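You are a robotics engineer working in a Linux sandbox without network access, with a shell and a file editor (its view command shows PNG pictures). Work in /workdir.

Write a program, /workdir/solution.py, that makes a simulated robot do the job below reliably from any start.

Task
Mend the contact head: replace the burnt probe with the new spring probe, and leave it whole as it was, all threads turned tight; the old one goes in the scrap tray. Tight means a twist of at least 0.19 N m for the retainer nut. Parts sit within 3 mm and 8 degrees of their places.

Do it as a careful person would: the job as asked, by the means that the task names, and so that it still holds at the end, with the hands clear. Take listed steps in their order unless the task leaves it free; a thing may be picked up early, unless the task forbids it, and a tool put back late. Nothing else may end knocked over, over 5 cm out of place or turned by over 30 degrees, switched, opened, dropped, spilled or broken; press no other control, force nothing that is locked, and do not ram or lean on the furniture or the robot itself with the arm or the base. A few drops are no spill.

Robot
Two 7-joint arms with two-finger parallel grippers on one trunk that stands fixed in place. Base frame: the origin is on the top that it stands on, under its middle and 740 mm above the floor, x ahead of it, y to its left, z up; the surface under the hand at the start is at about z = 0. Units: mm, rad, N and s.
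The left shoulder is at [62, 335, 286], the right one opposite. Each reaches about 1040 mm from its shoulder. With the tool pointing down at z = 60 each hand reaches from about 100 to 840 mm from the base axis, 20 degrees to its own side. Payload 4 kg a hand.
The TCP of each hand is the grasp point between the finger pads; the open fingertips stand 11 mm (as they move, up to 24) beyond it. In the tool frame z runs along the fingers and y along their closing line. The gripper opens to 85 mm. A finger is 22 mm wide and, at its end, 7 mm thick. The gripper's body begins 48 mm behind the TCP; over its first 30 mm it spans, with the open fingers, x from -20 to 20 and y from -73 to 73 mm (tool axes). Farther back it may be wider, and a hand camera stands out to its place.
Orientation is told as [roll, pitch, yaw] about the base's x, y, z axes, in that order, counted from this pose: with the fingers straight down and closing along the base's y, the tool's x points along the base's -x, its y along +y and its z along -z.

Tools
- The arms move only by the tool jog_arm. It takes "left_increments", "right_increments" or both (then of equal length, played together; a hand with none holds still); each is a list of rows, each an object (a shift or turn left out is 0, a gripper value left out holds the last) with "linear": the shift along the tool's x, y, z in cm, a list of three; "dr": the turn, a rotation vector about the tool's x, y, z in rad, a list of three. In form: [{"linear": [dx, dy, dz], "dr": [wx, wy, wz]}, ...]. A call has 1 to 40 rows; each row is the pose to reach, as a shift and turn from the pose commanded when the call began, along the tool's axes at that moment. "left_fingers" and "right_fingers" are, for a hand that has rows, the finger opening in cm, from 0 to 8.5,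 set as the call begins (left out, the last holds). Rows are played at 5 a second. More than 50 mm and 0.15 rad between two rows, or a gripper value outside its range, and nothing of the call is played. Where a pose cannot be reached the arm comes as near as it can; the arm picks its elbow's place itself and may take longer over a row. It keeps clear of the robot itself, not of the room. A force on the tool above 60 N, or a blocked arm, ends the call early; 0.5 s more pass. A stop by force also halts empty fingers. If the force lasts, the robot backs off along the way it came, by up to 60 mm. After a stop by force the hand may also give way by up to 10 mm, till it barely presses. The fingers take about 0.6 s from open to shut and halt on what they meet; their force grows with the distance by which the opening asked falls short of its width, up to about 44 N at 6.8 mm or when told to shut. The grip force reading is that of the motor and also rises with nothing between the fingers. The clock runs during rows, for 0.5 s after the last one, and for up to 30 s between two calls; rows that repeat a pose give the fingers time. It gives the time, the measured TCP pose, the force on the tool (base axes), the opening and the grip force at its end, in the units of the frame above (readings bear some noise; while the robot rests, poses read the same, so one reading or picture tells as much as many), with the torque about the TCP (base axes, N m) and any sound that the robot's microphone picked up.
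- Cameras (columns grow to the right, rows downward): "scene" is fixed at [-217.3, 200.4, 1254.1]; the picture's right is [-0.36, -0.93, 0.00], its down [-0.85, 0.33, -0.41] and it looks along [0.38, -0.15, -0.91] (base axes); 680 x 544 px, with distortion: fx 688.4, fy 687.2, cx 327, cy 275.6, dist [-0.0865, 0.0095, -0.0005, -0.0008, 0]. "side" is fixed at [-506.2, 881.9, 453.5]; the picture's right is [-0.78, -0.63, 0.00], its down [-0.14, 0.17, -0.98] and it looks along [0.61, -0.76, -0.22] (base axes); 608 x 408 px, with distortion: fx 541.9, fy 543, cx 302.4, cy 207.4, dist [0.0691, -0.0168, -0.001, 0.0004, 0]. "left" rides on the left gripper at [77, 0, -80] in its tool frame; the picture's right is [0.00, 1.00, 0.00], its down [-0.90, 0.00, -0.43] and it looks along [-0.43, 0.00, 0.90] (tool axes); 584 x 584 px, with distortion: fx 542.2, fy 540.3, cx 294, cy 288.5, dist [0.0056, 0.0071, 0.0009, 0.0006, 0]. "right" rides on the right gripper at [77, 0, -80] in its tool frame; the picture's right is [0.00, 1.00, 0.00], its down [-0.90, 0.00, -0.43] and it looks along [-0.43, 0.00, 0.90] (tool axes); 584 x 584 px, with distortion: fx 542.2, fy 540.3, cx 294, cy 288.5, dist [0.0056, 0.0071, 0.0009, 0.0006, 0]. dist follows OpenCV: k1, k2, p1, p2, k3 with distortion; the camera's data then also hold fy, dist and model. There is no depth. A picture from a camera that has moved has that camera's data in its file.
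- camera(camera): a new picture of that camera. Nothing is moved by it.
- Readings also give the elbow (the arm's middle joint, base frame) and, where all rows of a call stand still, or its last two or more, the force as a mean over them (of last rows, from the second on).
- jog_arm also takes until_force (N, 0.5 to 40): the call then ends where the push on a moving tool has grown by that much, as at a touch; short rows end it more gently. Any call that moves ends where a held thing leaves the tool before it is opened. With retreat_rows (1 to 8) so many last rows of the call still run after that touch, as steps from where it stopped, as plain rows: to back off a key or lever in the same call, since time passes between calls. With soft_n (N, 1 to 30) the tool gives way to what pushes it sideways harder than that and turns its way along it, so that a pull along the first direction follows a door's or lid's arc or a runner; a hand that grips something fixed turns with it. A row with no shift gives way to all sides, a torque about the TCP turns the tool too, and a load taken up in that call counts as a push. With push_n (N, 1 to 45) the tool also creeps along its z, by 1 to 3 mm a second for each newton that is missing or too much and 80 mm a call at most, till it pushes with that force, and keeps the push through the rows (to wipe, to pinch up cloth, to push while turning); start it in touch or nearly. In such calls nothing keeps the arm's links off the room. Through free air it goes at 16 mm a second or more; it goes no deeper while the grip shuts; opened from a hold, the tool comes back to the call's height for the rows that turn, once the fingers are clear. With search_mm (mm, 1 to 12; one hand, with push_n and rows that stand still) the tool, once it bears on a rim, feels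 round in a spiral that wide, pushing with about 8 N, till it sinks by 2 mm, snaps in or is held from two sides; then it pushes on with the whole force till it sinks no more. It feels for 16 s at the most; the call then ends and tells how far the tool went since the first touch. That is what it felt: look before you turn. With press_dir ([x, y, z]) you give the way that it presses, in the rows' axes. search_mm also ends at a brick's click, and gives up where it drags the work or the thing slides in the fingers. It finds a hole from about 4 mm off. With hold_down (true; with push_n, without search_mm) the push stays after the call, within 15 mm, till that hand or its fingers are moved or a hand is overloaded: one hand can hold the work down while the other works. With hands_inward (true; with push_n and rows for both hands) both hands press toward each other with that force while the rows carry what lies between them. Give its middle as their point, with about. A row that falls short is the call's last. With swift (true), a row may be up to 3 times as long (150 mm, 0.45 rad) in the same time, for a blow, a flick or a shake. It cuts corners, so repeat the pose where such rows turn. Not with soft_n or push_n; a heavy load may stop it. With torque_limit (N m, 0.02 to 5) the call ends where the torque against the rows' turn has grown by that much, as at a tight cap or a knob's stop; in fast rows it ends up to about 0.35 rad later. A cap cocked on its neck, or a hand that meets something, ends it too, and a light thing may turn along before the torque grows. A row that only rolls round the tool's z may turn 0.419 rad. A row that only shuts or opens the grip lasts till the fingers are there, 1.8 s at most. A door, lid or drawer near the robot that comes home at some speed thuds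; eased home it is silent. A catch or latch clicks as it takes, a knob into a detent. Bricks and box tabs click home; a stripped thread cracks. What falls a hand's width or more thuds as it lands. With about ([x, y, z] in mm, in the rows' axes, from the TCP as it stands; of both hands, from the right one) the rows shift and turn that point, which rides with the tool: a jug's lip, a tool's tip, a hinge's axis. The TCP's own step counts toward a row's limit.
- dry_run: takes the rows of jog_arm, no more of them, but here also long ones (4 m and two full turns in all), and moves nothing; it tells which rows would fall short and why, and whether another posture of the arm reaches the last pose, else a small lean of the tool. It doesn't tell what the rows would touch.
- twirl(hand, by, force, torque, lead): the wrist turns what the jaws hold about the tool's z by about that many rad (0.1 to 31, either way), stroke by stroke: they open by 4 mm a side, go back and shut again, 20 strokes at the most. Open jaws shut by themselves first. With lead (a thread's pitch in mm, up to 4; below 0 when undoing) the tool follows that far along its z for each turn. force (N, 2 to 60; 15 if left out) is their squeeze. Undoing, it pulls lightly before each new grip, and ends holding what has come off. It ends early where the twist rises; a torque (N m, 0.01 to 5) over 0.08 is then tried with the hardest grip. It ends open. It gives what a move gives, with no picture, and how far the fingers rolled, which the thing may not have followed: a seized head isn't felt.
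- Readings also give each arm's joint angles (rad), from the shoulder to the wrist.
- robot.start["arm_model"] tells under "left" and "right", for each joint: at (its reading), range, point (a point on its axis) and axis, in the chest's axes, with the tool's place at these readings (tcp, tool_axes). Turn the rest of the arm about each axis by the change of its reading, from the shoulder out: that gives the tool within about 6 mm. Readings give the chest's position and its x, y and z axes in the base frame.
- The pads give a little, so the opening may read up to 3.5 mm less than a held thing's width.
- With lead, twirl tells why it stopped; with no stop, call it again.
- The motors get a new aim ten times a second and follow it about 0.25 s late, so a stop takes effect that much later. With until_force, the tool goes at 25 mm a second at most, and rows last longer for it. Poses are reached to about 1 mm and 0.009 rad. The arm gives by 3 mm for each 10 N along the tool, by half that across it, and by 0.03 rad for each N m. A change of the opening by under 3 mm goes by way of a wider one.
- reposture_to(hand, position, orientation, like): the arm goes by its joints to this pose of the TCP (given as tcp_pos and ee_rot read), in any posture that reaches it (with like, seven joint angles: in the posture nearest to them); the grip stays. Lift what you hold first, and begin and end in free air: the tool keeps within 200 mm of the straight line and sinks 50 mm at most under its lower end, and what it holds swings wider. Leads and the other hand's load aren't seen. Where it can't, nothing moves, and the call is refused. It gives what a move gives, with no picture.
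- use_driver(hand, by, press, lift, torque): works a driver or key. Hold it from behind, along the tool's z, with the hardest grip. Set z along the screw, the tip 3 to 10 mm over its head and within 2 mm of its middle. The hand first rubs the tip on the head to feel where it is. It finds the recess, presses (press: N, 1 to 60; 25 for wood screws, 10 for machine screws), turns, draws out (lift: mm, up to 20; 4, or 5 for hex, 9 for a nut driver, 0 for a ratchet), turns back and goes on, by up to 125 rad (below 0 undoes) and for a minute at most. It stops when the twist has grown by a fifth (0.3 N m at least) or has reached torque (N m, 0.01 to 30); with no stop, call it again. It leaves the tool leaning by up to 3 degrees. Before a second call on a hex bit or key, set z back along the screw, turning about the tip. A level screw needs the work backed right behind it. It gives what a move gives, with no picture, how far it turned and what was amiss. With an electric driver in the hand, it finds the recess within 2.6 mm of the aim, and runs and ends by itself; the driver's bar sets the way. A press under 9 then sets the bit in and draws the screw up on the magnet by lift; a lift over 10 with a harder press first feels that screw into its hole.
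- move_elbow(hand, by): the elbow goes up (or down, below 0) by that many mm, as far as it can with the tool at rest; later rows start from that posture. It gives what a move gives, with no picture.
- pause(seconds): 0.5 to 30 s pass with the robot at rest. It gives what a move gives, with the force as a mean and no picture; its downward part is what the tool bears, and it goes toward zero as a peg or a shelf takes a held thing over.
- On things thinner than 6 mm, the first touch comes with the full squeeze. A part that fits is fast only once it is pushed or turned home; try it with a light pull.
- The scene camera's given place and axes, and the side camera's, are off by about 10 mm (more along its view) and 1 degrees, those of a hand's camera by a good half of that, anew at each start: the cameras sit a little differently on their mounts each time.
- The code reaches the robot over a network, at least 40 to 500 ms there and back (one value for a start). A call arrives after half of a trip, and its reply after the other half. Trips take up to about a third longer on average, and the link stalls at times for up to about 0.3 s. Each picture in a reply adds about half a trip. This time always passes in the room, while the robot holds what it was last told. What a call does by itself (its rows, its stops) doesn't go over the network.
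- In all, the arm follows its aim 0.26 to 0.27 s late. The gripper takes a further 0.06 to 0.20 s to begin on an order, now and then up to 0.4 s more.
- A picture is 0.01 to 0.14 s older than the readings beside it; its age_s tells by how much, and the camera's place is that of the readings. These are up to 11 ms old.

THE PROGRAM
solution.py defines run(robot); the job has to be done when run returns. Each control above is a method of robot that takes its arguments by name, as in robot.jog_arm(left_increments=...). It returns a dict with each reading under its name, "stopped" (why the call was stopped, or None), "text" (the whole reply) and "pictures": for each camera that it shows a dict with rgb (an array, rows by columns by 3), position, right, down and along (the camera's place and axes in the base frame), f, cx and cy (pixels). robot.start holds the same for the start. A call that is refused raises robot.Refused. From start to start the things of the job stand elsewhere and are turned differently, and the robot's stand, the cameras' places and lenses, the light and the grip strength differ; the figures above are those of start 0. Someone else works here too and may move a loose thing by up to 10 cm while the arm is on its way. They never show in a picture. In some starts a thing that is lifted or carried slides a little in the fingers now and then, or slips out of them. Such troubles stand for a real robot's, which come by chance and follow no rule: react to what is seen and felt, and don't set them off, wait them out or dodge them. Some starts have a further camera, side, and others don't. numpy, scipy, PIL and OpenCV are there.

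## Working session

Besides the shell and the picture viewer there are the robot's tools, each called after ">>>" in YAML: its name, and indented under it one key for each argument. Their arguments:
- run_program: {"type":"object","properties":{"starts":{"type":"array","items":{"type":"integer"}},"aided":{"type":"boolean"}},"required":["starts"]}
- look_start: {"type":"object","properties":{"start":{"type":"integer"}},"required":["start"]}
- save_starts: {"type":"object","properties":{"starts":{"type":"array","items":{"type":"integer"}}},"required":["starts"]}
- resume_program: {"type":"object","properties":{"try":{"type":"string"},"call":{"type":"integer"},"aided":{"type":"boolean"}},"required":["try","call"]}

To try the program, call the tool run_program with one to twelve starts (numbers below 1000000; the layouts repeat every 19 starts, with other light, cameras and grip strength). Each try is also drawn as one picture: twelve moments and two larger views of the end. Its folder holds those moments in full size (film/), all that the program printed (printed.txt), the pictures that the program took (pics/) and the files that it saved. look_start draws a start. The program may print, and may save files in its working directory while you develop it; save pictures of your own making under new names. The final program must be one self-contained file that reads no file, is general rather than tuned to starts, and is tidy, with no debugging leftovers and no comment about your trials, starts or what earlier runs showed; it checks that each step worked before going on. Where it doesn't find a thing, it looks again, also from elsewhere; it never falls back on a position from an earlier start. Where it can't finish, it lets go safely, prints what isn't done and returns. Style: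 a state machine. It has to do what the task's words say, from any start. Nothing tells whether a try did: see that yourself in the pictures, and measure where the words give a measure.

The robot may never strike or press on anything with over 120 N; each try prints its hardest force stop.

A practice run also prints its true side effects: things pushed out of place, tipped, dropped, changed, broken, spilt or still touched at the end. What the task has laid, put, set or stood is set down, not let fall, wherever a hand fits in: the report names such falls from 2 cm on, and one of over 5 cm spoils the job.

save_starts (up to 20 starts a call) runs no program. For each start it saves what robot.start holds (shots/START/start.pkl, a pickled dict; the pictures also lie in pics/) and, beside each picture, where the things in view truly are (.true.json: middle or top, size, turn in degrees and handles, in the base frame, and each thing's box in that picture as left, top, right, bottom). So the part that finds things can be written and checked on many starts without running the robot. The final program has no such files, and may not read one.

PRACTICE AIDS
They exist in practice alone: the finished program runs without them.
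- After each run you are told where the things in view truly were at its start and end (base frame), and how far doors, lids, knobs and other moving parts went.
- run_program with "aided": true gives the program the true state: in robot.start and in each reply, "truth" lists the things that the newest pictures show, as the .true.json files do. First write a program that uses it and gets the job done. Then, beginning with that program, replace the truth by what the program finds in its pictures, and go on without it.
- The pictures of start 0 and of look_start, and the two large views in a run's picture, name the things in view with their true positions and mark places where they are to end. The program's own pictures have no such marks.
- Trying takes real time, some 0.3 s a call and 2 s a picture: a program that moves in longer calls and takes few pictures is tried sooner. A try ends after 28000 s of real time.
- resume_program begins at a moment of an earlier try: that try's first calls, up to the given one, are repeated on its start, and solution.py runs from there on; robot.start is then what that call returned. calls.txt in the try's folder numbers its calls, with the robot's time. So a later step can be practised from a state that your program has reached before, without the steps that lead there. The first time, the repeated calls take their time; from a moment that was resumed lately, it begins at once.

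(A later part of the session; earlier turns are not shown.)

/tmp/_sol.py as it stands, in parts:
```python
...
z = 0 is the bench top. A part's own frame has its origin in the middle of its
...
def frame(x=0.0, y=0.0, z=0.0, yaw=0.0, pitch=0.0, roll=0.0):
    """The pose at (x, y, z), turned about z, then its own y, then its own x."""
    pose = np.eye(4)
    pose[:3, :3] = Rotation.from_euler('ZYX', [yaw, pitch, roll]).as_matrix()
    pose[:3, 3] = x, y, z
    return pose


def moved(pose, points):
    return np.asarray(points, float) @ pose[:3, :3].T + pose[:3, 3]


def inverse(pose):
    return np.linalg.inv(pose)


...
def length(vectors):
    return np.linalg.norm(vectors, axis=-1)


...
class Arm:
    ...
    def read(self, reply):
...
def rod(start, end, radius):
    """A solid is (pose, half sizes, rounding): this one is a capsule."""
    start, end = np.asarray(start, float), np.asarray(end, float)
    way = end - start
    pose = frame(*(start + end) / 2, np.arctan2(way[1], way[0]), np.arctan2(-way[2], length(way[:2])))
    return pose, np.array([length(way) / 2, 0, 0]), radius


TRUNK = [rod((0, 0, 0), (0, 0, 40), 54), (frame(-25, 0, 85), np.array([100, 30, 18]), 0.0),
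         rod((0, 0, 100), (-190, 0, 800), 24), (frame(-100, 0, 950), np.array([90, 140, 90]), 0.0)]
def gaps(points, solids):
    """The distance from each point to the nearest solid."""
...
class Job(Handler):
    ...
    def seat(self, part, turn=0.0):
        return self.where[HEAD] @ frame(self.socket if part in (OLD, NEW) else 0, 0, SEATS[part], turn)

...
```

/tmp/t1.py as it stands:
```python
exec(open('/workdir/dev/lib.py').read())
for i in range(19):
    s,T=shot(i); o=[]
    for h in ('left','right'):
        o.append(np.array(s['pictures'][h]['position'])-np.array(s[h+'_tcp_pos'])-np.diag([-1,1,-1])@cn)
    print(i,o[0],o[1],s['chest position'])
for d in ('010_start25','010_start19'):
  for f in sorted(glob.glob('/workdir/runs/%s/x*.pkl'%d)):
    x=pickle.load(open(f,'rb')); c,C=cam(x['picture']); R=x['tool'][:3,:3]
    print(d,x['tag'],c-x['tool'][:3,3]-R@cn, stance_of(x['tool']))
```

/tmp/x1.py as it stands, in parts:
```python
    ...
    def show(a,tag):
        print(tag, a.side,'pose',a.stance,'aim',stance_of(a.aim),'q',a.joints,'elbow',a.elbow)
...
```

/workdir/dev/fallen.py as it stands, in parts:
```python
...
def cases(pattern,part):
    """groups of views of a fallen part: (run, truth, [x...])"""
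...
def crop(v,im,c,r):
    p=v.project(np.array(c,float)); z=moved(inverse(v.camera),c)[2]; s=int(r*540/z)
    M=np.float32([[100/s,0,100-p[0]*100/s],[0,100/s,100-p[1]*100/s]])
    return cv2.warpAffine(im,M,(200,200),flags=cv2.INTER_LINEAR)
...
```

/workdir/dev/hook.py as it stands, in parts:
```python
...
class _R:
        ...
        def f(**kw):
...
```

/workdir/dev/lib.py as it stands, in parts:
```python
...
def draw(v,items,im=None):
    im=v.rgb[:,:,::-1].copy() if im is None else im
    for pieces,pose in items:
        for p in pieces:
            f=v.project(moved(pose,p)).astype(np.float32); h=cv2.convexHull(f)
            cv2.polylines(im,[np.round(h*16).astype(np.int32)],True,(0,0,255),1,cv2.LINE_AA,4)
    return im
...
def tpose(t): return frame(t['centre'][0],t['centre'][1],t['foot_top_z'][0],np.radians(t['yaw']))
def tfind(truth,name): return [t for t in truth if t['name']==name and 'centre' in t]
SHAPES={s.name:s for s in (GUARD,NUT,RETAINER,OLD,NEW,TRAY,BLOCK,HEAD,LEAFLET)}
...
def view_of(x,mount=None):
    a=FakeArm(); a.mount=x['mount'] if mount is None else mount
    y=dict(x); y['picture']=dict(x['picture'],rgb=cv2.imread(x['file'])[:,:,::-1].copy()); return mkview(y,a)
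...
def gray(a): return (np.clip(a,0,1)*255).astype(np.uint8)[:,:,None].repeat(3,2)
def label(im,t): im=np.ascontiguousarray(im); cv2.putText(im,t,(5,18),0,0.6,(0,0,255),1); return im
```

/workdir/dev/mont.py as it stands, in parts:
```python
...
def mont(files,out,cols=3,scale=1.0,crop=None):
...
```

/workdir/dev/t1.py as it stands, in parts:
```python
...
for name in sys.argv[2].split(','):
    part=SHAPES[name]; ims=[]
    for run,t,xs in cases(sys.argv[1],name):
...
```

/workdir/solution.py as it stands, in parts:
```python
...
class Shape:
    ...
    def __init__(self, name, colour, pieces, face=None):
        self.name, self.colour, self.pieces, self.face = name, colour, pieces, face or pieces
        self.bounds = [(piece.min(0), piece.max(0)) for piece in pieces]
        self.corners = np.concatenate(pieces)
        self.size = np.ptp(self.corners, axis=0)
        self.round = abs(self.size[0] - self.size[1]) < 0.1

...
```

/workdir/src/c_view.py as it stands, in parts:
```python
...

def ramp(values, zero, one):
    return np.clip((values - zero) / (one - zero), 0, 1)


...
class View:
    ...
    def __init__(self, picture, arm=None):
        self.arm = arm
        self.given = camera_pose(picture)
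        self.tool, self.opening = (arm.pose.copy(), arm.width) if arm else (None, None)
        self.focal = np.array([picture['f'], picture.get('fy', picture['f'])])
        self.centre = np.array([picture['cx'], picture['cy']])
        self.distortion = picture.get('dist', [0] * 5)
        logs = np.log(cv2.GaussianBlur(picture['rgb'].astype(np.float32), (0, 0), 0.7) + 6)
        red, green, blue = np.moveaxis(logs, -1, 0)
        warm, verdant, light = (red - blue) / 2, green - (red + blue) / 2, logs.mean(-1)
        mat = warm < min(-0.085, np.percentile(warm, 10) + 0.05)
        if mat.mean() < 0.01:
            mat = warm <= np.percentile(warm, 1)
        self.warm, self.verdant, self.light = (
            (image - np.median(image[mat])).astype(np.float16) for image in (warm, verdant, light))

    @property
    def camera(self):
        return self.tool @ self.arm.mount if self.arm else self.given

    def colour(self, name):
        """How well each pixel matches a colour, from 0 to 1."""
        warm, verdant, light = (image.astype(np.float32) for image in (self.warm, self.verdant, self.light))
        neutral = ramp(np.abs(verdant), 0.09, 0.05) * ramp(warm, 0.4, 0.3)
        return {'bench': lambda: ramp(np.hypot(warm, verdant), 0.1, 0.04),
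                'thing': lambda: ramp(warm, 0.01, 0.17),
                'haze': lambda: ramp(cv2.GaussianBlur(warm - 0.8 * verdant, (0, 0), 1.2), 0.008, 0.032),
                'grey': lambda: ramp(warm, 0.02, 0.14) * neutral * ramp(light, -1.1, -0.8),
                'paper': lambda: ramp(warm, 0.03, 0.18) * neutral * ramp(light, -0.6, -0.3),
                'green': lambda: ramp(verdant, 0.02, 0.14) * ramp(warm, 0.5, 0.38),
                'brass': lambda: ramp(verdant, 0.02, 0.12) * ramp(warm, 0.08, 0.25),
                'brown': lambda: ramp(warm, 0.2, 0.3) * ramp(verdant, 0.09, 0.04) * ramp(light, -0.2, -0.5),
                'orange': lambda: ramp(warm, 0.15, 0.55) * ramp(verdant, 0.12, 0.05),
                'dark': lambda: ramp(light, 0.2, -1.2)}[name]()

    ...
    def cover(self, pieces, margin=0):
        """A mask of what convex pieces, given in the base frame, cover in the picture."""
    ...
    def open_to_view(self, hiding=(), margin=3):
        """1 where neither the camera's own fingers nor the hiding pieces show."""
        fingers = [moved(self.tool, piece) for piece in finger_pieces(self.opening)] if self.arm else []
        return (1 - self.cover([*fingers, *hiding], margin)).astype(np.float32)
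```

View /workdir/v/m.png

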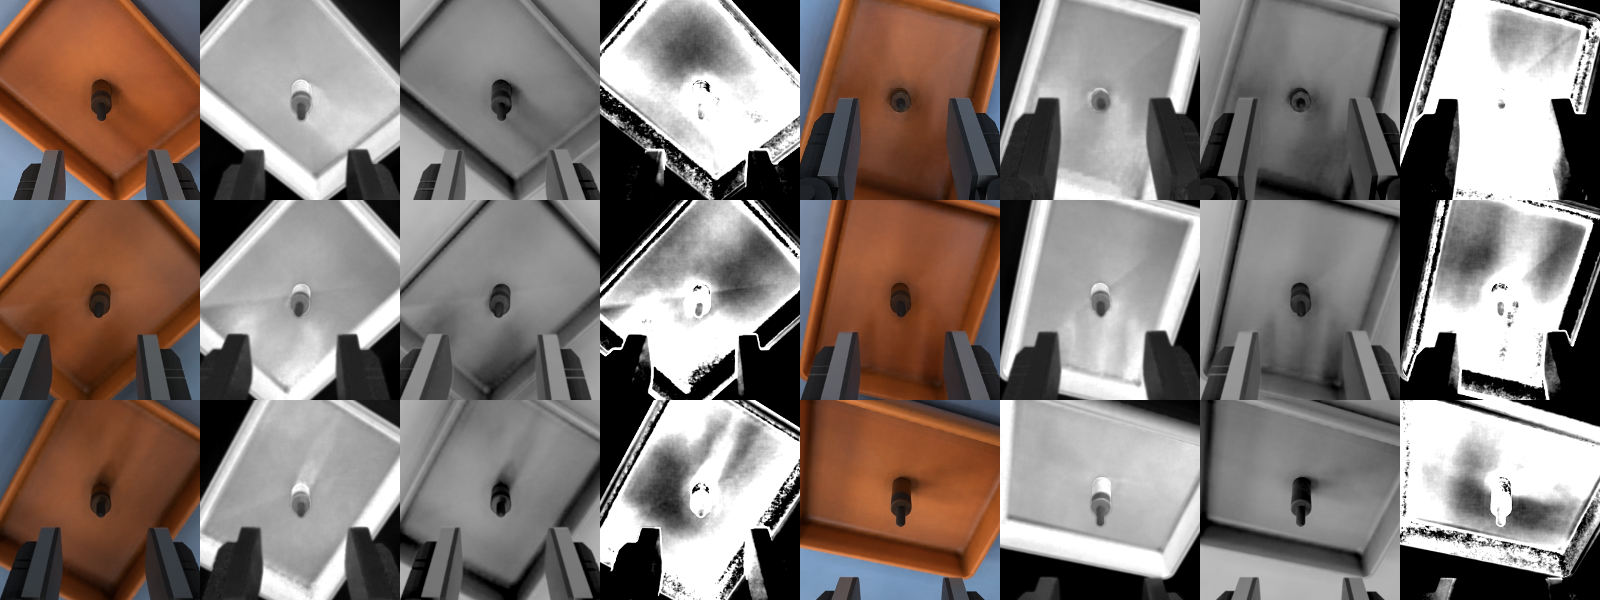

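```bash
cd /workdir && python3 - <<'E'
p='src/c_view.py'; s=open(p).read()
a=s.index("        logs = np.log("); b=s.index("    @property")
s=s[:a]+'''        rgb = cv2.GaussianBlur(picture['rgb'].astype(np.float32), (0, 0), 0.7)
        logs = np.log(rgb + 6)
        warm = (logs[..., 0] - logs[..., 2]) / 2
        mat = warm <= max(min(-0.085, np.percentile(warm, 10) + 0.05), np.percentile(warm, 1))
        grey = np.exp(np.median(logs[mat], axis=0) + [MAT_BLUENESS, 0, -MAT_BLUENESS])
        logs = np.log(rgb + 6 * grey / grey.mean())
        red, green, blue = np.moveaxis(logs - np.median(logs[mat], axis=0), -1, 0)
        self.warm, self.verdant, self.light = np.float16([(red - blue) / 2, green - (red + blue) / 2, (red + green + blue) / 3])

'''+s[b:]
s=s.replace('''def ramp(''','''MAT_BLUENESS = 0.16   # half the log ratio of the bench mat's blue to its red in white light


def ramp(''',1)
s=s.replace("ramp(verdant, 0.02, 0.12) * ramp(warm, 0.08, 0.25)","ramp(verdant, 0.04, 0.14) * ramp(warm, 0.3, 0.42)")
s=s.replace("ramp(warm, 0.2, 0.3) * ramp(verdant, 0.09, 0.04) * ramp(light, -0.2, -0.5)","ramp(warm, 0.17, 0.25) * ramp(verdant, 0.06, 0.01) * ramp(warm + 0.3 * light, 0.44, 0.34) * ramp(light, -0.3, -0.6)")
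open(p,'w').write(s)
E
sed -i 's/ims.append(label(crop(v,draw(v,\[(part.pieces,pose)\],gray(vo\/2+0.5)),t\[.centre.\],r),run\[-2:\]))/ims.append(label(crop(v,draw(v,[(part.pieces,pose)],gray(vo\/2+0.5)),t["centre"],r),run[-2:]))\n            if length(c-t["centre"])>6: bad+=[label(draw(v,[(part.pieces,pose)],gray(vo\/2+0.5)),run[-2:]) for v,vo in zip(vs,S.votes)][-5:]/' dev/t1.py && sed -i 's/part=SHAPES\[name\]; ims=\[\]/part=SHAPES[name]; ims=[]; bad=[]/' dev/t1.py && echo "    if bad: mont.mont(bad,'/workdir/v/bad_%s.png'%name[:3],5,0.5)" >> dev/t1.py
(python3 dev/t1.py '013*' 'nut' > /tmp/a.txt &  python3 dev/t1.py '013*' 'burnt probe,new probe' > /tmp/b.txt; wait); cat /tmp/a.txt /tmp/b.txt | cut -c1-150
```

```text
nut 57 err [-146.9   -7.3  -53.5] tilt 80/0 share 0.61 rel [58.  82.7 83.  61.2 70.7] free err [-146.9   -7.3  -53.5] 80 3.4s
nut 58 err [-0.1 -0.2  1. ] tilt 0/0 share 0.30 rel [20.6 28.6 28.  19.9 95.3] free err [ 0.2  0.1 -0.1] 3 3.4s
nut 59 err [ 1.4 -0.9  2.2] tilt 162/90 share 0.78 rel [78.  85.9 94.9 93.1  0. ] free err [ 1.4 -0.9  2.2] 162 4.2s
nut 60 err [0.3 0.1 0.6] tilt 67/67 share 0.54 rel [90.9 98.  98.  91.4  0. ] free err [0.2 0.2 1.2] 78 2.5s
nut 61 err [ 0.2  0.4 -0.5] tilt 180/180 share 0.70 rel [ 37.9  65.6  63.  100.  -51.1] free err [ 0.2  0.3 -0.5] 177 5.1s
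nut 62 err [ 27.2 105.2  -0.4] tilt 67/90 share 0.78 rel [71.7 97.6 97.2 75.1  0. ] free err [ 34.7 102.8  20. ] 143 3.7s
nut 63 err [0.2 0.4 0.6] tilt 67/67 share 0.72 rel [58.1 99.7 83.3 82.6  0. ] free err [0.2 0.5 0.4] 68 4.7s
nut 64 err [  -4.2 -131.8  113.1] tilt 100/0 share 0.50 rel [73.7 42.6 42.2 38.7  0. ] free err [  -4.2 -131.8  113.1] 100 3.5s
nut 65 err [ 0.4  0.3 -0.6] tilt 5/0 share 0.39 rel [25.1 48.4 48.  31.2 91.7] free err [ 0.4  0.3 -0.6] 5 3.8s
nut 67 err [0.4 0.4 0. ] tilt 90/90 share 0.60 rel [ 70.   89.4 100.   91.3  -2.6] free err [0.4 0.4 0. ] 90 3.4s
burnt 59 err [-0.1 -0.4  0. ] tilt 0/0 share 0.27 rel [ 95.4 -28.3] free err [-0.  -0.3 -1.2] 4 4.1s
burnt 60 err [-1.7  0.5  0. ] tilt 90/90 share 0.64 rel [15.  99.5] free err [-1.4  0.4 -0.4] 90 4.6s
burnt 61 err [ 0.3 -1.   0. ] tilt 90/90 share 0.34 rel [ 5.4 97.4] free err [ 0.4 -0.1 -0.9] 94 4.3s
burnt 62 err [-0.   0.4 -1.3] tilt 2/0 share 0.45 rel [1.5 2.2] free err [-0.   0.4 -1.3] 2 3.8s
burnt 63 err [-0.7 -0.1  0. ] tilt 90/90 share 0.38 rel [-11.1  99.1] free err [-0.6  0.6  0.3] 86 3.9s
burnt 64 err [0.  1.2 0.3] tilt 76/80 share 0.34 rel [-10.8  63.2] free err [0.  1.2 0.3] 76 4.3s
new p 59 err [ 71.8 -52.2  53.2] tilt 155/90 share 0.40 rel [17.2 58.8] free err [ 71.8 -52.2  53.2] 155 4.1s
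new p 61 err [-59.9  86.7  57.3] tilt 7/90 share 0.47 rel [16.4 86.1] free err [-59.9  86.7  57.3] 7 4.9s
new p 62 err [0.3 0.4 0. ] tilt 90/90 share 0.50 rel [14.1 98.9] free err [-0.5 -0.2 -0.6] 88 3.3s
new p 63 err [-55.1  -9.3 -12. ] tilt 58/0 share 0.16 rel [0.8 6.2] free err [-55.1  -9.3 -12. ] 58 2.4s
```

View /workdir/v/bad_nut.png

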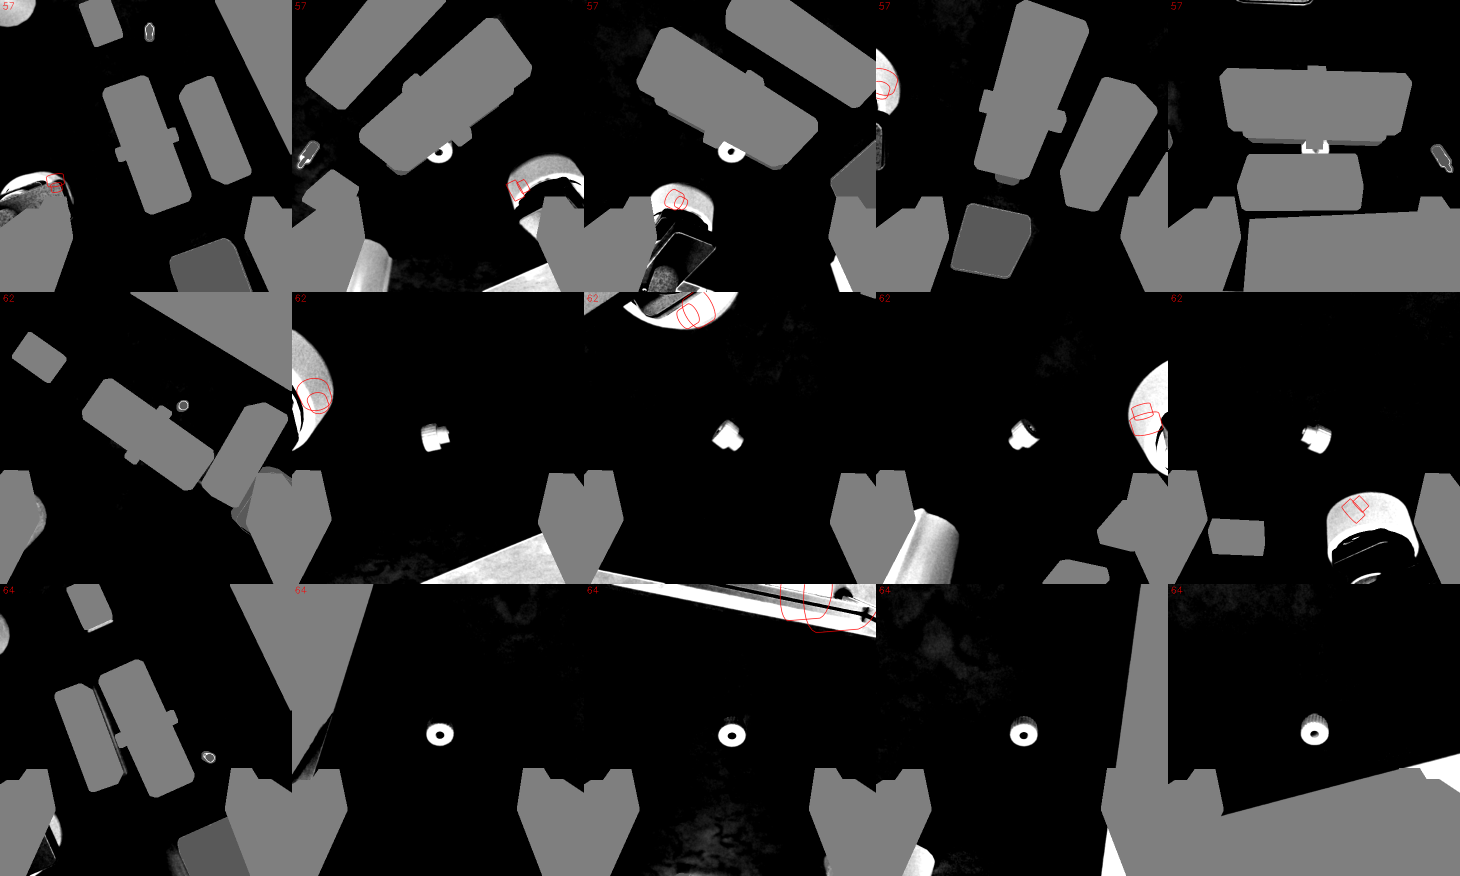

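```bash
cd /workdir && cat > src/b_parts.py <<'E'
# ---------------------------------------------------------------- the things of the job

def prism(outline, bottom, top):
    return np.array([[x, y, z] for z in (bottom, top) for x, y in outline], float)


def slab(long, wide, bottom, top, chamfer=0.0):
    a, b = long / 2, wide / 2
    corner = [(a, b - chamfer), (a - chamfer, b)] if chamfer else [(a, b)]
    return prism([(x * i, y * j) for x, y in corner for i in (1, -1) for j in (1, -1)], bottom, top)


def drum(radius, bottom, top, x=0.0, y=0.0):
    angles = np.linspace(0, 2 * np.pi, 24, endpoint=False)
    return prism(np.c_[x + radius * np.cos(angles), y + radius * np.sin(angles)], bottom, top)


def lattice(xs, ys, zs):
    return np.array(list(itertools.product(xs, ys, zs)), float)


class Shape:
    """A thing as a few convex pieces, and the colour that tells it from the bench.

    A solid is (pose, half sizes, rounding): a box that the hand has to keep clear of.
    """

    def __init__(self, name, colour, pieces):
        self.name, self.colour, self.pieces = name, colour, pieces
        self.bounds = [(piece.min(0), piece.max(0)) for piece in pieces]
        self.corners = np.concatenate(pieces)
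        self.size = np.ptp(self.corners, axis=0)
        self.middle = np.array([0, 0, self.size[2] / 2])
        self.round = abs(self.size[0] - self.size[1]) < 0.1

    def at(self, pose):
        return [moved(pose, piece) for piece in self.pieces]

    def face(self, pose):
        """The pieces that show in the shape's colour at this pose."""
        return self.pieces

    def solids(self, pose):
        return [(pose @ frame(*(low + high) / 2), (high - low) / 2, 0.0) for low, high in self.bounds]


class Part(Shape):
    """A shape that is handled.

    tips: how far over its underside the fingers end when it stands upright.
    holds: where the pads find a hold when they close along its y, and along its z.
    leans: the (pitch, roll) in degrees at which it also rests on the bench, the easiest to set upright first.
    """

    def __init__(self, name, colour, pieces, tips, holds, leans):
        super().__init__(name, colour, pieces)
        self.tips, self.holds, self.width = tips, dict(zip((1, 2), holds)), self.size[1]
        turns = [frame(pitch=pitch, roll=roll) @ frame(*-self.middle) for pitch, roll in np.radians([(0, 0), *leans])]
        self.rests = [frame(z=-moved(turn, self.corners)[:, 2].min()) @ turn for turn in turns]

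    def turned(self, pose, yaw=0.0, roll=0.0):
        """A pose turned about the part's own middle."""
        return pose @ frame(*self.middle, yaw, 0, roll) @ frame(*-self.middle)

    def likeness(self, pose, known):
        """Of the poses with the same outline as this one, the nearest to a known pose."""
        halves = (0,) if self.round else (0, np.pi)
        return max((self.turned(pose, yaw, roll) for yaw in halves for roll in halves),
                   key=lambda twin: twin[:3, 2] @ known[:3, 2] + 0.3 * twin[:3, 0] @ known[:3, 0])


class Probe(Part):
    def __init__(self, name, colour):
        super().__init__(name, colour, [drum(6, 0, 30), np.r_[drum(2.5, 30, 43), drum(1, 46, 46)]], 17.5,
                         [lattice([0], [0], range(1, 30)), lattice((-2, 2), (-2, 2), [23])], [(90, 0)])


class Nut(Part):
    """A knurled drum on a collar. Where it does not face upward it mirrors the bench, and so does not show."""

    def __init__(self):
        super().__init__('nut', 'grey', [drum(7.7, 0, 10), drum(12, 10, 23)], 9.3,
                         [lattice([0], [0], range(11, 23)), lattice(range(-6, 7, 3), range(-6, 7, 3), [11.5])],
                         [(67, 0), (90, 0), (180, 0)])
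        self.top, self.underside = [drum(12, 23, 23)], [self.pieces[0], drum(12, 10, 10)]

    def face(self, pose):
        up = pose[2, :3]
        if abs(up[2]) > 0.95:
            return self.top if up[2] > 0 else self.underside
        return [piece[(piece[:, :2] @ up[:2] > -3) | (up[2] * (piece[:, 2] - piece[:, 2].mean()) > 1)]
                for piece in self.pieces]


class Tray(Shape):
    FLOOR = 4.0

    def __init__(self):
        super().__init__('scrap tray', 'orange', [slab(130, 100, 0, 30, 6)])

    def solids(self, pose):
        return ([(pose @ frame(x, 0, 15), np.array([4, 50, 15]), 0.0) for x in (-61, 61)]
                + [(pose @ frame(0, y, 15), np.array([65, 4, 15]), 0.0) for y in (-46, 46)]
                + [(pose, np.array([65, 50, self.FLOOR]), 0.0)])


class Leaflet(Shape):
    """A sheet that leans back from its front edge, the local x axis, onto a leg."""

    LEAN = 0.47

    def __init__(self):
        self.sheet = frame(roll=-self.LEAN)
        super().__init__('leaflet', 'paper', [moved(self.sheet, slab(420, 1, 0, 297))])

    def solids(self, pose):
        return [(pose @ self.sheet @ frame(0, 1, 148), np.array([210, 2, 149]), 0.0),
                (pose @ frame(0, 140, 80), np.array([210, 55, 80]), 0.0),
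                (pose @ frame(0, 105, 10), np.array([210, 90, 10]), 0.0)]


GUARD = Part('guard', 'haze', [np.r_[slab(146, 40, 0, 58, 3), slab(140, 34, 62, 62, 3)]], 38.0,
             [lattice(range(-70, 71, 5), [0], range(3, 59, 5)), lattice((-71, 71), range(-17, 18), [31])],
             [(90, 0), (-90, 0), (0, 90), (0, -90), (0, 180)])
RETAINER = Part('retainer', 'green', [slab(130, 24, 0, 10, 4)], 1.8,
                [lattice(range(-60, 61, 3), [0], (2, 5, 8)), lattice(range(-60, 61, 4), (-9, -3, 3, 9), [5])], [])
NUT = Nut()
OLD, NEW = Probe('burnt probe', 'brown'), Probe('new probe', 'brass')
TRAY = Tray()
BLOCK = Shape('spares block', 'paper', [slab(60, 44, 0, 16)])
HEAD = Shape('contact head', 'thing', [slab(208, 72, 0, 10, 6), slab(156, 52, 10, 40, 3),
                                       slab(136, 32, 40, 46, 3), slab(16, 92, 14, 30), drum(4, 46, 80)])
LEAFLET = Leaflet()

SOCKETS = (-52.0, -26.0, 26.0, 52.0)                                     # along the head
SEATED = [Probe('probe', 'brass') for _ in SOCKETS]
SEATS = {GUARD: 40.0, NUT: 72.0, RETAINER: 62.0, OLD: 32.0, NEW: 32.0}   # heights on the head
NUT_ON_STUD = 79.5                                                       # its height before the thread has caught
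BOLTS = [drum(4.8, 11.2, 11.2, x, y) for x in (-92.0, 92.0) for y in (-24.0, 24.0)]
LOOKALIKES = {GUARD: [HEAD, LEAFLET, TRAY, BLOCK, RETAINER, NUT, OLD, NEW, *SEATED],
              NUT: [HEAD, LEAFLET, BLOCK], RETAINER: [LEAFLET], OLD: [LEAFLET], NEW: [LEAFLET, *SEATED]}


E
cat > src/d_sight.py <<'E'
class Sighting:
    """What some views say about a part that may lie anyhow.

    Each pixel votes for or against belonging to it, and a pose scores the votes
    within its outlines. Pixels off the mat or of things that look like the part
    say nothing, and those of things that may hide it say little against it.
    """

    def __init__(self, part, views, alike, hiding):
        self.part, self.views = part, views
        self.cameras = [inverse(view.camera) for view in views]
        self.random = np.random.default_rng(0)
        self.votes = []
        for view in views:
            votes = (2 * view.colour(part.colour) - 1) * view.open_to_view(alike) * view.over_mat()
            if part is GUARD:
                votes *= cv2.erode(np.float32(np.hypot(view.warm, view.verdant) < 0.12), np.ones((5, 5)))
            votes = np.where(view.cover(hiding, 2), np.maximum(votes, -0.3), votes)
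            _, blobs, stats, _ = cv2.connectedComponentsWithStats(np.uint8(votes > 0))
            largest = 4 * np.prod(np.sort(part.size)[1:]) * (view.focal[0] / view.camera[2, 3]) ** 2
            self.votes.append(np.where((blobs > 0) & (stats[blobs, cv2.CC_STAT_AREA] > largest), 0, votes))

    def tally(self, poses, images=None):
        """For each pose the sum of the votes within its outlines, and their area, both in square mm."""
        faces = [self.part.face(pose) for pose in poses]
        points = np.concatenate([moved(pose, piece) for pose, face in zip(poses, faces) for piece in face])
        sums = np.zeros((len(poses), 2))
        for view, camera, votes in zip(self.views, self.cameras, images or self.votes):
            pixels = np.clip(np.round(view.pixels(moved(camera, points))), -300, 900).astype(np.int32)
            scales = (moved(camera, np.array(poses)[:, :3] @ np.r_[self.part.middle, 1])[:, 2] / view.focal[0]) ** 2
            for index, face in enumerate(faces):
                count = sum(map(len, face))
                flat, pixels = pixels[:count], pixels[count:]
                x, y, wide, high = cv2.boundingRect(flat)
                window = votes[max(y, 0):max(y + high, 0), max(x, 0):max(x + wide, 0)]
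                if window.size:
                    mask, flat = np.zeros(window.shape, np.uint8), flat - np.int32([max(x, 0), max(y, 0)])
                    for piece in face:
                        cv2.fillConvexPoly(mask, cv2.convexHull(flat[:len(piece)]), 1)
                        flat = flat[len(piece):]
                    area = cv2.countNonZero(mask) * scales[index]
                    sums[index] += cv2.mean(window, mask)[0] * area, area
        return sums.T

    def match(self, pose):
        """From -1 to 1, how well the pixels that have a say bear out a pose."""
        votes, area = self.tally([pose])[:, 0]
        cast = self.tally([pose], [np.abs(image) for image in self.votes])[0, 0]
        return votes / max(cast, 0.2 * area, 50.0 * len(self.views))

    def guesses(self, poses, around):
        """These poses, turned at random and shifted level to where a view has the part's colour, near a place."""
        poses = np.array([frame(yaw=yaw) for yaw in self.random.uniform(0, 2 * np.pi, len(poses))]) @ poses
        for view, votes, batch in zip(self.views, self.votes, np.array_split(poses, len(self.views))):
            weights = np.maximum(cv2.blur(votes, (7, 7)) * view.cover([around]) - 0.2, 1e-9).astype(float).ravel()
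            picks = self.random.choice(weights.size, len(batch), p=weights / weights.sum())
            flat = (np.c_[np.unravel_index(picks, votes.shape)[::-1]] - view.centre) / view.focal
            eye, rays = view.camera[:3, 3], np.c_[flat, np.ones(len(batch))] @ view.camera[:3, :3].T
            middles = batch[:, :3] @ np.r_[self.part.middle, 1]
            spots = eye + rays * ((middles[:, 2] - eye[2]) / np.minimum(rays[:, 2], -0.3))[:, None]
            batch[:, :2, 3] += spots[:, :2] - middles[:, :2]
        return poses

    def improve(self, poses, reach, solids=(), level=True):
        """The best pose that steps of up to this reach lead to from these poses, and its score.

        A level step only slides the part and turns it about the vertical. No corner may sink into the solids.
        """
        part = self.part

        def scored(poses):
            corners = part.corners[::1 + 3 * part.round] @ poses[:, :3, :3].transpose(0, 2, 1) + poses[:, None, :3, 3]
            sunk = np.maximum(0, -1.5 - np.minimum(gaps(corners, solids), corners[..., 2]).min(1))
            votes, area = self.tally(poses)
            return votes - 0.03 * sunk * area

        arms = np.array([length(np.delete(part.size, axis)) / 2.5 for axis in range(3)])
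        scores = scored(poses)
        for limit in np.geomspace(reach, 0.8, 12 if level else 36):
            keep = np.argsort(-scores)[:6]
            parents = poses[self.random.choice(keep, 48)]
            steps = self.random.normal(size=(48, 6)) * limit * self.random.uniform(0.15, 1, (48, 1))
            turns = np.einsum('nij,nj->ni', parents[:, :3, :3], steps[:, 3:] / arms)
            if level:
                steps[:, 2], turns = 0, turns * [0, 0, 1]
            children = parents.copy()
            children[:, :3, :3] = Rotation.from_rotvec(turns).as_matrix() @ parents[:, :3, :3]
            children[:, :3, 3] += steps[:, :3] + (parents - children)[:, :3, :3] @ part.middle
            poses, scores = np.r_[poses[keep], children], np.r_[scores[keep], scored(children)]
        return poses[scores.argmax()], scores.max()

    def best_pose(self, centre, radius, seats, solids):
        """The pose near a place that fits best: at rest on the bench, at one of the seats, or leaning on a solid."""
        part, reach, around = self.part, self.part.size.max() / 6, drum(radius, 0, 110, *centre[:2])
        found = [self.improve(self.guesses(np.array([rest] * 300), around), reach, solids)
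                 for rest in part.rests if part.round or rest[2, :3].sum() > 0]
        found += [self.improve(seat[None], 1) for seat in seats]
        pose, score = max(found, key=lambda item: item[1])
        askew = np.array([frame(0, 0, height, 0, pitch, roll) @ frame(*-part.middle) for height, pitch, roll in
                          self.random.uniform([5, -np.pi / 2, -np.pi], [120, np.pi / 2, np.pi], (600, 3))])
        score += 0.05 * abs(score)
        self.debug = found, []
        for starts in (self.guesses(askew, around), np.array([item[0] for item in found])):
            free, better = self.improve(starts, reach, solids, level=False)
            self.debug[1].append(better)
            if better > score and gaps(moved(free, part.filling), solids).min() < 5:
                pose, score = free, better
        return pose


E
python3 - <<'E'
p='/workdir/src/b_parts.py'; s=open(p).read()
s=s.replace("""        self.round = abs(""","""        self.filling = np.unique(np.round(np.concatenate(
            [np.linspace(piece[:, None], piece, 9).reshape(-1, 3) for piece in pieces]) / 3), axis=0) * 3
        self.round = abs(""")
open(p,'w').write(s)
p='/workdir/src/c_view.py'; s=open(p).read()
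s=s.rstrip('\n')+'''

    def over_mat(self):
        """1 within the outline of all that shows of the bench mat."""
        mask = np.zeros(self.warm.shape, np.float32)
        mat = cv2.erode(np.uint8(self.colour('bench') * self.open_to_view() > 0.5), np.ones((9, 9)))
        return cv2.fillConvexPoly(mask, cv2.convexHull(cv2.findNonZero(mat)), 1) if mat.any() else mask


'''
open(p,'w').write(s)
E
python3 - <<'E'
p='/workdir/dev/t1.py'
open(p,'w').write('''__name__='x'; exec(open('/workdir/dev/fallen.py').read())
import time
np.set_printoptions(precision=1,suppress=True,linewidth=200)
def world(x,part):
    W={SHAPES[k]:p for k,p in x['where'].items() if k!=part.name and k in SHAPES}
    head=W[HEAD]
    good=[t for t in tfind(x['truth'],'spring probe') if abs(t['foot_top_z'][0]-32)<1]
    for s,t in zip(SEATED,good): W[s]=tpose(t)
    robot=TRUNK+[rod((62,y,0),(62,y,286),54) for y in (-335,335)]
    rp=[moved(p,lattice(*np.transpose([-h-r,h+r]))) for p,h,r in robot]
    hiding=[p for s,pose in W.items() for p in s.at(pose)]
    alike=rp+[p for s,pose in W.items() if s in LOOKALIKES[part] for p in s.at(pose)]
    sol=robot+[s for sh,pose in W.items() for s in sh.solids(pose)]
    seats={GUARD:[40],NUT:[79.5],RETAINER:[62],OLD:[],NEW:[]}[part]
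    return alike,hiding,sol,[head@frame(z=z) for z in seats]
for name in sys.argv[2].split(','):
    part=SHAPES[name]; ims=[]; bad=[]
    for run,t,xs in cases(sys.argv[1],name):
        one=len(sys.argv)>3
        sel=xs[:1] if one else xs[-4:]
        vs=[view_of(x) for x in sel]; alike,hiding,sol,seats=world(xs[-1],part)
        t0=time.time(); S=Sighting(part,vs,alike,hiding); pose=S.best_pose(t['centre'],400 if one else 70,seats,sol)
        c=moved(pose,part.middle); f,fs=S.debug; m=max(max(fs),1)
        print(name[:5],run[-2:],'err',c-t['centre'],'tilt %.0f/%d'%(np.degrees(np.arccos(np.clip(pose[2,2],-1,1))),t['tilt']),'match %.2f'%S.match(pose),'rel',np.round(np.array([s for _,s in f])/m*100),np.round(np.array(fs)/m*100),'%.1fs'%(time.time()-t0),'seen' if any(abs(length(np.array(u.get('centre',[0,0,999]))-t['centre']))<1 for u in sel[0]['truth']) else 'UNSEEN',flush=True)
        r=max(30,part.size.max()*0.7)
        for v,vo in list(zip(vs,S.votes))[-4:]:
            ims.append(label(crop(v,draw(v,[(part.face(pose),pose)],gray(vo/2+0.5)),t['centre'],r),run[-2:]))
        if length(c-t["centre"])>10: bad+=[label(draw(v,[(part.pieces,pose)],gray(vo/2+0.5)),run[-2:]) for v,vo in zip(vs,S.votes)][-4:]
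    mont.mont(ims,'/workdir/v/m_%s.png'%name[:3],8,1.0)
    if bad: mont.mont(bad,'/workdir/v/bad_%s.png'%name[:3],4,0.5)
''')
E
rm -f v/bad_*; (python3 dev/t1.py '013*' 'guard,retainer' > /tmp/a.txt &  python3 dev/t1.py '013*' 'nut,burnt probe,new probe' > /tmp/b.txt; wait); cat /tmp/a.txt /tmp/b.txt | cut -c1-150
```

```text
guard 57 err [0.7 1.1 0. ] tilt 0/0 match 0.67 rel [ 98.  28.  74. -37.] [ 75. 100.] 8.2s seen
guard 58 err [-0.  -1.1  0. ] tilt 90/90 match 0.41 rel [ 73. -41.  98.  -1.] [ 99. 100.] 8.2s seen
guard 59 err [ 0.1 -1.1  0. ] tilt 90/90 match 0.84 rel [ 78.   8.  99. -16.] [100. 100.] 8.1s seen
guard 60 err [-0.2  0.1  0. ] tilt 90/90 match 0.94 rel [75. 19. 99.  2.] [100. 100.] 8.1s seen
guard 61 err [-0.1 -0.8  0. ] tilt 90/90 match 0.30 rel [  54. -100.   96.   -4.] [ 97. 100.] 8.4s seen
guard 62 err [ 3.6 -1.4  0. ] tilt 90/90 match 0.61 rel [ 68.   5.  98. -15.] [100. 100.] 8.3s seen
guard 63 err [  3.2  -1.8 -16.3] tilt 90/49 match 0.68 rel [ 87. -18.  93. -17.] [ 96. 100.] 9.4s seen
guard 64 err [0.6 0.3 0. ] tilt 90/90 match 0.78 rel [ 78.  13.  99. -15.] [ 99. 100.] 9.1s seen
guard 65 err [-0.   0.3  0. ] tilt 0/0 match 0.40 rel [ 99.   9.  27. -36.] [ 99. 100.] 9.3s seen
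guard 66 err [  3.3  -7.9 -24.6] tilt 141/0 match 0.15 rel [  37. -557. -579.  -13.] [100.  70.] 7.3s seen
guard 67 err [ 0.8  0.1 -0. ] tilt 0/0 match 0.87 rel [ 99.  24.  83. -21.] [100. 100.] 8.5s seen
guard 68 err [-0.  -4.6 -6.3] tilt 2/2 match 0.78 rel [ 26. -90. -29.  93.] [ 82. 100.] 8.1s seen
retai 59 err [-0.7  0.3  0. ] tilt 0/180 match 0.99 rel [100. -37.] [100. 100.] 6.2s seen
retai 60 err [-0.2 -0.1  0. ] tilt 0/180 match 0.99 rel [100.  -4.] [100. 100.] 5.7s seen
retai 61 err [-0.2  0.  -0. ] tilt 0/0 match 0.98 rel [100.  -8.] [100. 100.] 5.0s seen
retai 62 err [-0.3  0.2  0. ] tilt 0/0 match 0.99 rel [100. -26.] [100. 100.] 5.2s seen
retai 63 err [-0.3 -0.3  0. ] tilt 0/0 match 0.99 rel [100.   0.] [100. 100.] 4.5s seen
retai 64 err [0.5 0.5 0. ] tilt 0/0 match 0.99 rel [100.  -4.] [100. 100.] 4.4s seen
retai 67 err [ 0.7 -0.8 -0. ] tilt 0/0 match 0.97 rel [ 28. 100.] [100. 100.] 4.7s seen
nut 57 err [0.5 0.3 1. ] tilt 0/0 match 0.84 rel [-23. -44. -41. -12.  96.] [ 92. 100.] 6.2s seen
nut 58 err [-0.1  0.4 -0.4] tilt 3/0 match 0.84 rel [ 0.  0.  0.  0. 94.] [ 91. 100.] 5.5s seen
nut 59 err [-1.   0.4  0. ] tilt 90/90 match 0.78 rel [69. 77. 99. 85.  0.] [ 89. 100.] 5.5s seen
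nut 60 err [ 0.2 -0.1  0.6] tilt 67/67 match 0.85 rel [90. 97. 91. 90.  0.] [ 93. 100.] 4.7s seen
nut 61 err [ 0.3  0.4 -0.5] tilt 180/180 match 0.80 rel [ 37.  64.  72. 100. -40.] [100. 100.] 5.8s seen
nut 62 err [-0.3 -0.3  0. ] tilt 90/90 match 0.81 rel [ 65.  78. 100.  91.   0.] [100. 100.] 6.3s seen
nut 63 err [0.3 0.6 0.6] tilt 67/67 match 0.90 rel [57. 99. 83. 81.  0.] [ 87. 100.] 6.1s seen
nut 64 err [-0.4  0.  -0.5] tilt 0/0 match 0.82 rel [98. 33. 54. 52.  0.] [ 90. 100.] 6.3s seen
nut 65 err [ 0.4 -0.1 -1. ] tilt 7/0 match 0.97 rel [ 0.  0.  0.  0. 90.] [ 90. 100.] 5.3s seen
nut 67 err [0.3 0.3 0. ] tilt 90/90 match 0.88 rel [ 64.  84. 100.  87.  -3.] [ 86. 100.] 6.2s seen
burnt 59 err [ 0.2  0.1 -0. ] tilt 0/0 match 0.31 rel [ 94. -14.] [100. 100.] 5.7s seen
burnt 60 err [-1.7  0.5  0. ] tilt 90/90 match 0.72 rel [11. 98.] [100. 100.] 5.9s seen
burnt 61 err [ 0.8 -0.5  0. ] tilt 90/90 match 0.42 rel [ 8. 96.] [ 83. 100.] 5.7s seen
burnt 62 err [-0.3  0.6 -1.5] tilt 0/0 match 0.66 rel [-6. 24.] [100.  28.] 5.9s seen
burnt 63 err [-1.   0.4  0. ] tilt 90/90 match 0.44 rel [-17.  98.] [ 80. 100.] 5.6s seen
burnt 64 err [-0.2  0.7  0.2] tilt 76/80 match 0.44 rel [-15.  66.] [100.  81.] 5.5s seen
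new p 59 err [ -0.6 -12.9   0. ] tilt 90/90 match 0.34 rel [-23.  62.] [100.  64.] 5.7s seen
new p 61 err [ 0.9 -0.3  0. ] tilt 90/90 match 0.50 rel [-11.  98.] [100. 100.] 6.1s seen
new p 62 err [-0.2  0.1  0. ] tilt 90/90 match 0.55 rel [-31.  99.] [100. 100.] 5.9s seen
new p 63 err [-0.  -0.1 -1.2] tilt 2/0 match 0.83 rel [ -3. -24.] [100.   7.] 5.3s seen
```

```bash
cd /workdir && python3 - <<'E'
p='/workdir/src/d_sight.py'; s=open(p).read()
a=s.index("    def best_pose(")
s=s[:a]+'''    def both_ways(self, poses, solids=(), level=True):
        """Improve poses, and for a round part also its best pose turned end for end."""
        reach = self.part.size.max() / 6
        pose, score = self.improve(poses, reach, solids, level)
        if not self.part.round or abs(pose[2, 2]) > 0.95:
            return pose, score
        middle = moved(pose, self.part.middle)
        twin = frame(*middle, np.pi) @ frame(*-middle) @ pose
        return max((pose, score), self.improve(twin[None], reach, solids, level), key=lambda found: found[1])

    def at_rest(self, around, solids=()):
        """The best pose and score for each way in which the part can rest on the bench."""
        return [self.both_ways(self.guesses(np.array([rest] * 300), around), solids)
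                for rest in self.part.rests if self.part.round or rest[2, :3].sum() > 0]

    def best_pose(self, around, seats, solids):
        """The pose that fits best: at rest on the bench, at one of the seats, or askew against a solid."""
        part = self.part
        found = self.at_rest(around, solids) + [self.improve(seat[None], 1) for seat in seats]
        pose, score = max(found, key=lambda item: item[1])
        score += 0.05 * abs(score)
        leaning = np.array([frame(pitch=pitch, roll=roll) @ frame(*-part.middle)
                            for pitch, roll in self.random.uniform(-np.pi / 2, np.pi / 2, (500, 2)) * [1, 1 + part.round]])
        leaning[:, 2, 3] -= (leaning[:, 2] @ np.c_[part.corners, np.ones(len(part.corners))].T).min(1)
        perched = leaning + self.random.uniform(0, 80, (500, 1, 1)) * (frame(z=1) - np.eye(4))
        self.debug = found, []
        for starts in (self.guesses(leaning, around), self.guesses(perched, around), *(item[0][None] for item in found[-2:])):
            askew, better = self.both_ways(starts, solids, level=False)
            self.debug[1].append(better)
            if better > score and gaps(moved(askew, part.filling), solids).min() < 5:
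                pose, score = askew, better
        return pose


'''
s=s.replace("def guesses(self, poses, around):\n        \"\"\"These poses, turned at random and shifted level to where a view has the part's colour, near a place.","def guesses(self, poses, around):\n        \"\"\"These poses, turned at random and shifted level to where a view has the part's colour within a space.")
open(p,'w').write(s)
p='/workdir/dev/t1.py'; s=open(p).read()
s=s.replace("pose=S.best_pose(t['centre'],400 if one else 70,seats,sol)","S.debug=[],[1]; pose=max(S.at_rest(drum(400,0,110,*t['centre'][:2])),key=lambda f:f[1])[0] if one else S.best_pose(drum(70,0,110,*t['centre'][:2]),seats,sol)")
open(p,'w').write(s)
E
rm -f v/bad_*; (python3 dev/t1.py '013*' 'guard,retainer' 1 > /tmp/a.txt &  python3 dev/t1.py '013*' 'nut,burnt probe,new probe' 1 > /tmp/b.txt; wait); cat /tmp/a.txt /tmp/b.txt | cut -c1-150; (python3 dev/t1.py '013_start6[2368]' 'guard' > /tmp/a.txt &  python3 dev/t1.py '013*' 'new probe' > /tmp/b.txt; wait); cat /tmp/a.txt /tmp/b.txt | cut -c1-150
```

```text
guard 57 err [ 1.4 -0.  -0. ] tilt 0/0 match 0.91 rel [] [100.] 0.6s seen
guard 58 err [ 2.2 -3.   0. ] tilt 90/90 match 0.71 rel [] [100.] 0.7s seen
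guard 59 err [ 1.6 -0.5  0. ] tilt 90/90 match 1.00 rel [] [100.] 0.7s seen
guard 60 err [ 1.9 -1.1  0. ] tilt 90/90 match 0.99 rel [] [100.] 0.7s seen
guard 61 err [-0.6 -0.   0. ] tilt 90/90 match 0.69 rel [] [100.] 0.7s seen
guard 62 err [-2.1 -2.9  0. ] tilt 90/90 match 0.97 rel [] [100.] 0.6s seen
guard 63 err [ -1.   -4.5 -15. ] tilt 90/49 match 0.99 rel [] [100.] 0.6s seen
guard 64 err [-0.2 -0.4  0. ] tilt 90/90 match 0.99 rel [] [100.] 0.6s seen
guard 65 err [ 0.2 -0.8  0. ] tilt 0/0 match 0.96 rel [] [100.] 0.7s seen
guard 66 err [276.4 -16.6 -52. ] tilt 90/0 match 0.49 rel [] [100.] 0.6s seen
guard 67 err [ 1.7 -1.2  0. ] tilt 0/0 match 1.00 rel [] [100.] 0.6s seen
guard 68 err [-11.3 305.3 -43. ] tilt 0/2 match 0.59 rel [] [100.] 0.6s seen
retai 59 err [-0.3 -0.6  0. ] tilt 0/180 match 0.97 rel [] [100.] 0.2s seen
retai 60 err [ 0.2 -0.1  0. ] tilt 0/180 match 0.97 rel [] [100.] 0.2s seen
retai 61 err [-0.6 -0.3  0. ] tilt 0/0 match 0.96 rel [] [100.] 0.3s seen
retai 62 err [-0.6 -0.3  0. ] tilt 0/0 match 0.96 rel [] [100.] 0.2s seen
retai 63 err [-0.2 -0.2  0. ] tilt 0/0 match 0.99 rel [] [100.] 0.3s seen
retai 64 err [0.5 0.8 0. ] tilt 0/0 match 0.97 rel [] [100.] 0.2s seen
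retai 67 err [  1.6   9.  -62. ] tilt 0/0 match 0.98 rel [] [100.] 0.3s seen
nut 57 err [ 130.7 -152.7  -78.5] tilt 0/0 match 0.00 rel [] [100.] 1.1s seen
nut 58 err [-173.7  -47.9  -78.5] tilt 180/0 match -0.20 rel [] [100.] 1.1s seen
nut 59 err [-1.3  1.1 -0. ] tilt 90/90 match 0.92 rel [] [100.] 1.1s seen
nut 60 err [-12.6   5.8   0.5] tilt 0/67 match 0.39 rel [] [100.] 1.1s seen
nut 61 err [ 0.3 -0.1 -0.5] tilt 180/180 match 0.84 rel [] [100.] 1.1s seen
nut 62 err [ 436.  -171.8   -0.4] tilt 67/90 match 0.57 rel [] [100.] 1.1s seen
nut 63 err [0.1 0.4 0.6] tilt 67/67 match 0.91 rel [] [100.] 1.1s seen
nut 64 err [ 82.  442.8  -0.5] tilt 0/0 match 0.00 rel [] [100.] 1.1s seen
nut 65 err [ 46.3 182.  -78.5] tilt 180/0 match -0.64 rel [] [100.] 1.1s seen
nut 67 err [ 1.  -0.1  0. ] tilt 90/90 match 0.93 rel [] [100.] 1.1s seen
burnt 59 err [ 0.2 -1.   0. ] tilt 0/0 match 0.23 rel [] [100.] 0.5s seen
burnt 60 err [-2.5  0.1  0. ] tilt 90/90 match 0.61 rel [] [100.] 0.5s seen
burnt 61 err [-10.5  -1.4  17. ] tilt 0/90 match 0.77 rel [] [100.] 0.5s seen
burnt 62 err [ -3.8   2.  -46. ] tilt 0/0 match 0.91 rel [] [100.] 0.5s seen
burnt 63 err [0.3 1.3 0. ] tilt 90/90 match 0.35 rel [] [100.] 0.5s seen
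burnt 64 err [  1.2 -10.   13. ] tilt 0/80 match 0.73 rel [] [100.] 0.5s seen
new p 59 err [-0.2 -0.1  0. ] tilt 90/90 match 0.63 rel [] [100.] 0.5s seen
new p 61 err [ 0.4 -0.   0. ] tilt 90/90 match 0.18 rel [] [100.] 0.5s seen
new p 62 err [-0.6  0.3  0. ] tilt 90/90 match 0.48 rel [] [100.] 0.5s seen
new p 63 err [293.4 -13.  -63. ] tilt 90/0 match 0.98 rel [] [100.] 0.5s seen
guard 62 err [ 3.6 -1.4  0. ] tilt 90/90 match 0.61 rel [ 68.   5.  98. -15.] [ 87.  97. 100.   3.] 11.1s seen
guard 63 err [ -1.3  -1.3 -15.8] tilt 89/49 match 0.70 rel [ 86. -17.  92. -17.] [ 95.  95. 100.  95.] 10.8s seen
guard 66 err [ -4.    5.  -17.5] tilt 12/0 match 0.16 rel [  34. -507. -527.  -12.] [ 33.  93.  62. 100.] 7.9s seen
guard 68 err [ 0.6 -4.5 -6. ] tilt 2/2 match 0.77 rel [ 27. -91. -30.  93.] [ 82. 100.  77. 100.] 7.6s seen
new p 59 err [-0.1 -0.6  0. ] tilt 90/90 match 0.53 rel [-23.  98.] [100.  99.  99. 100.] 13.2s seen
new p 61 err [ 0.9 -0.3  0. ] tilt 90/90 match 0.50 rel [-11.  98.] [100. 100.  68. 100.] 12.5s seen
new p 62 err [-0.2  0.1  0. ] tilt 90/90 match 0.55 rel [-31.  99.] [100. 100.  99. 100.] 10.1s seen
new p 63 err [-0.1 -0.2 -1.3] tilt 2/0 match 0.84 rel [ -3. -24.] [  2. 100.   8. -13.] 8.0s seen
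```

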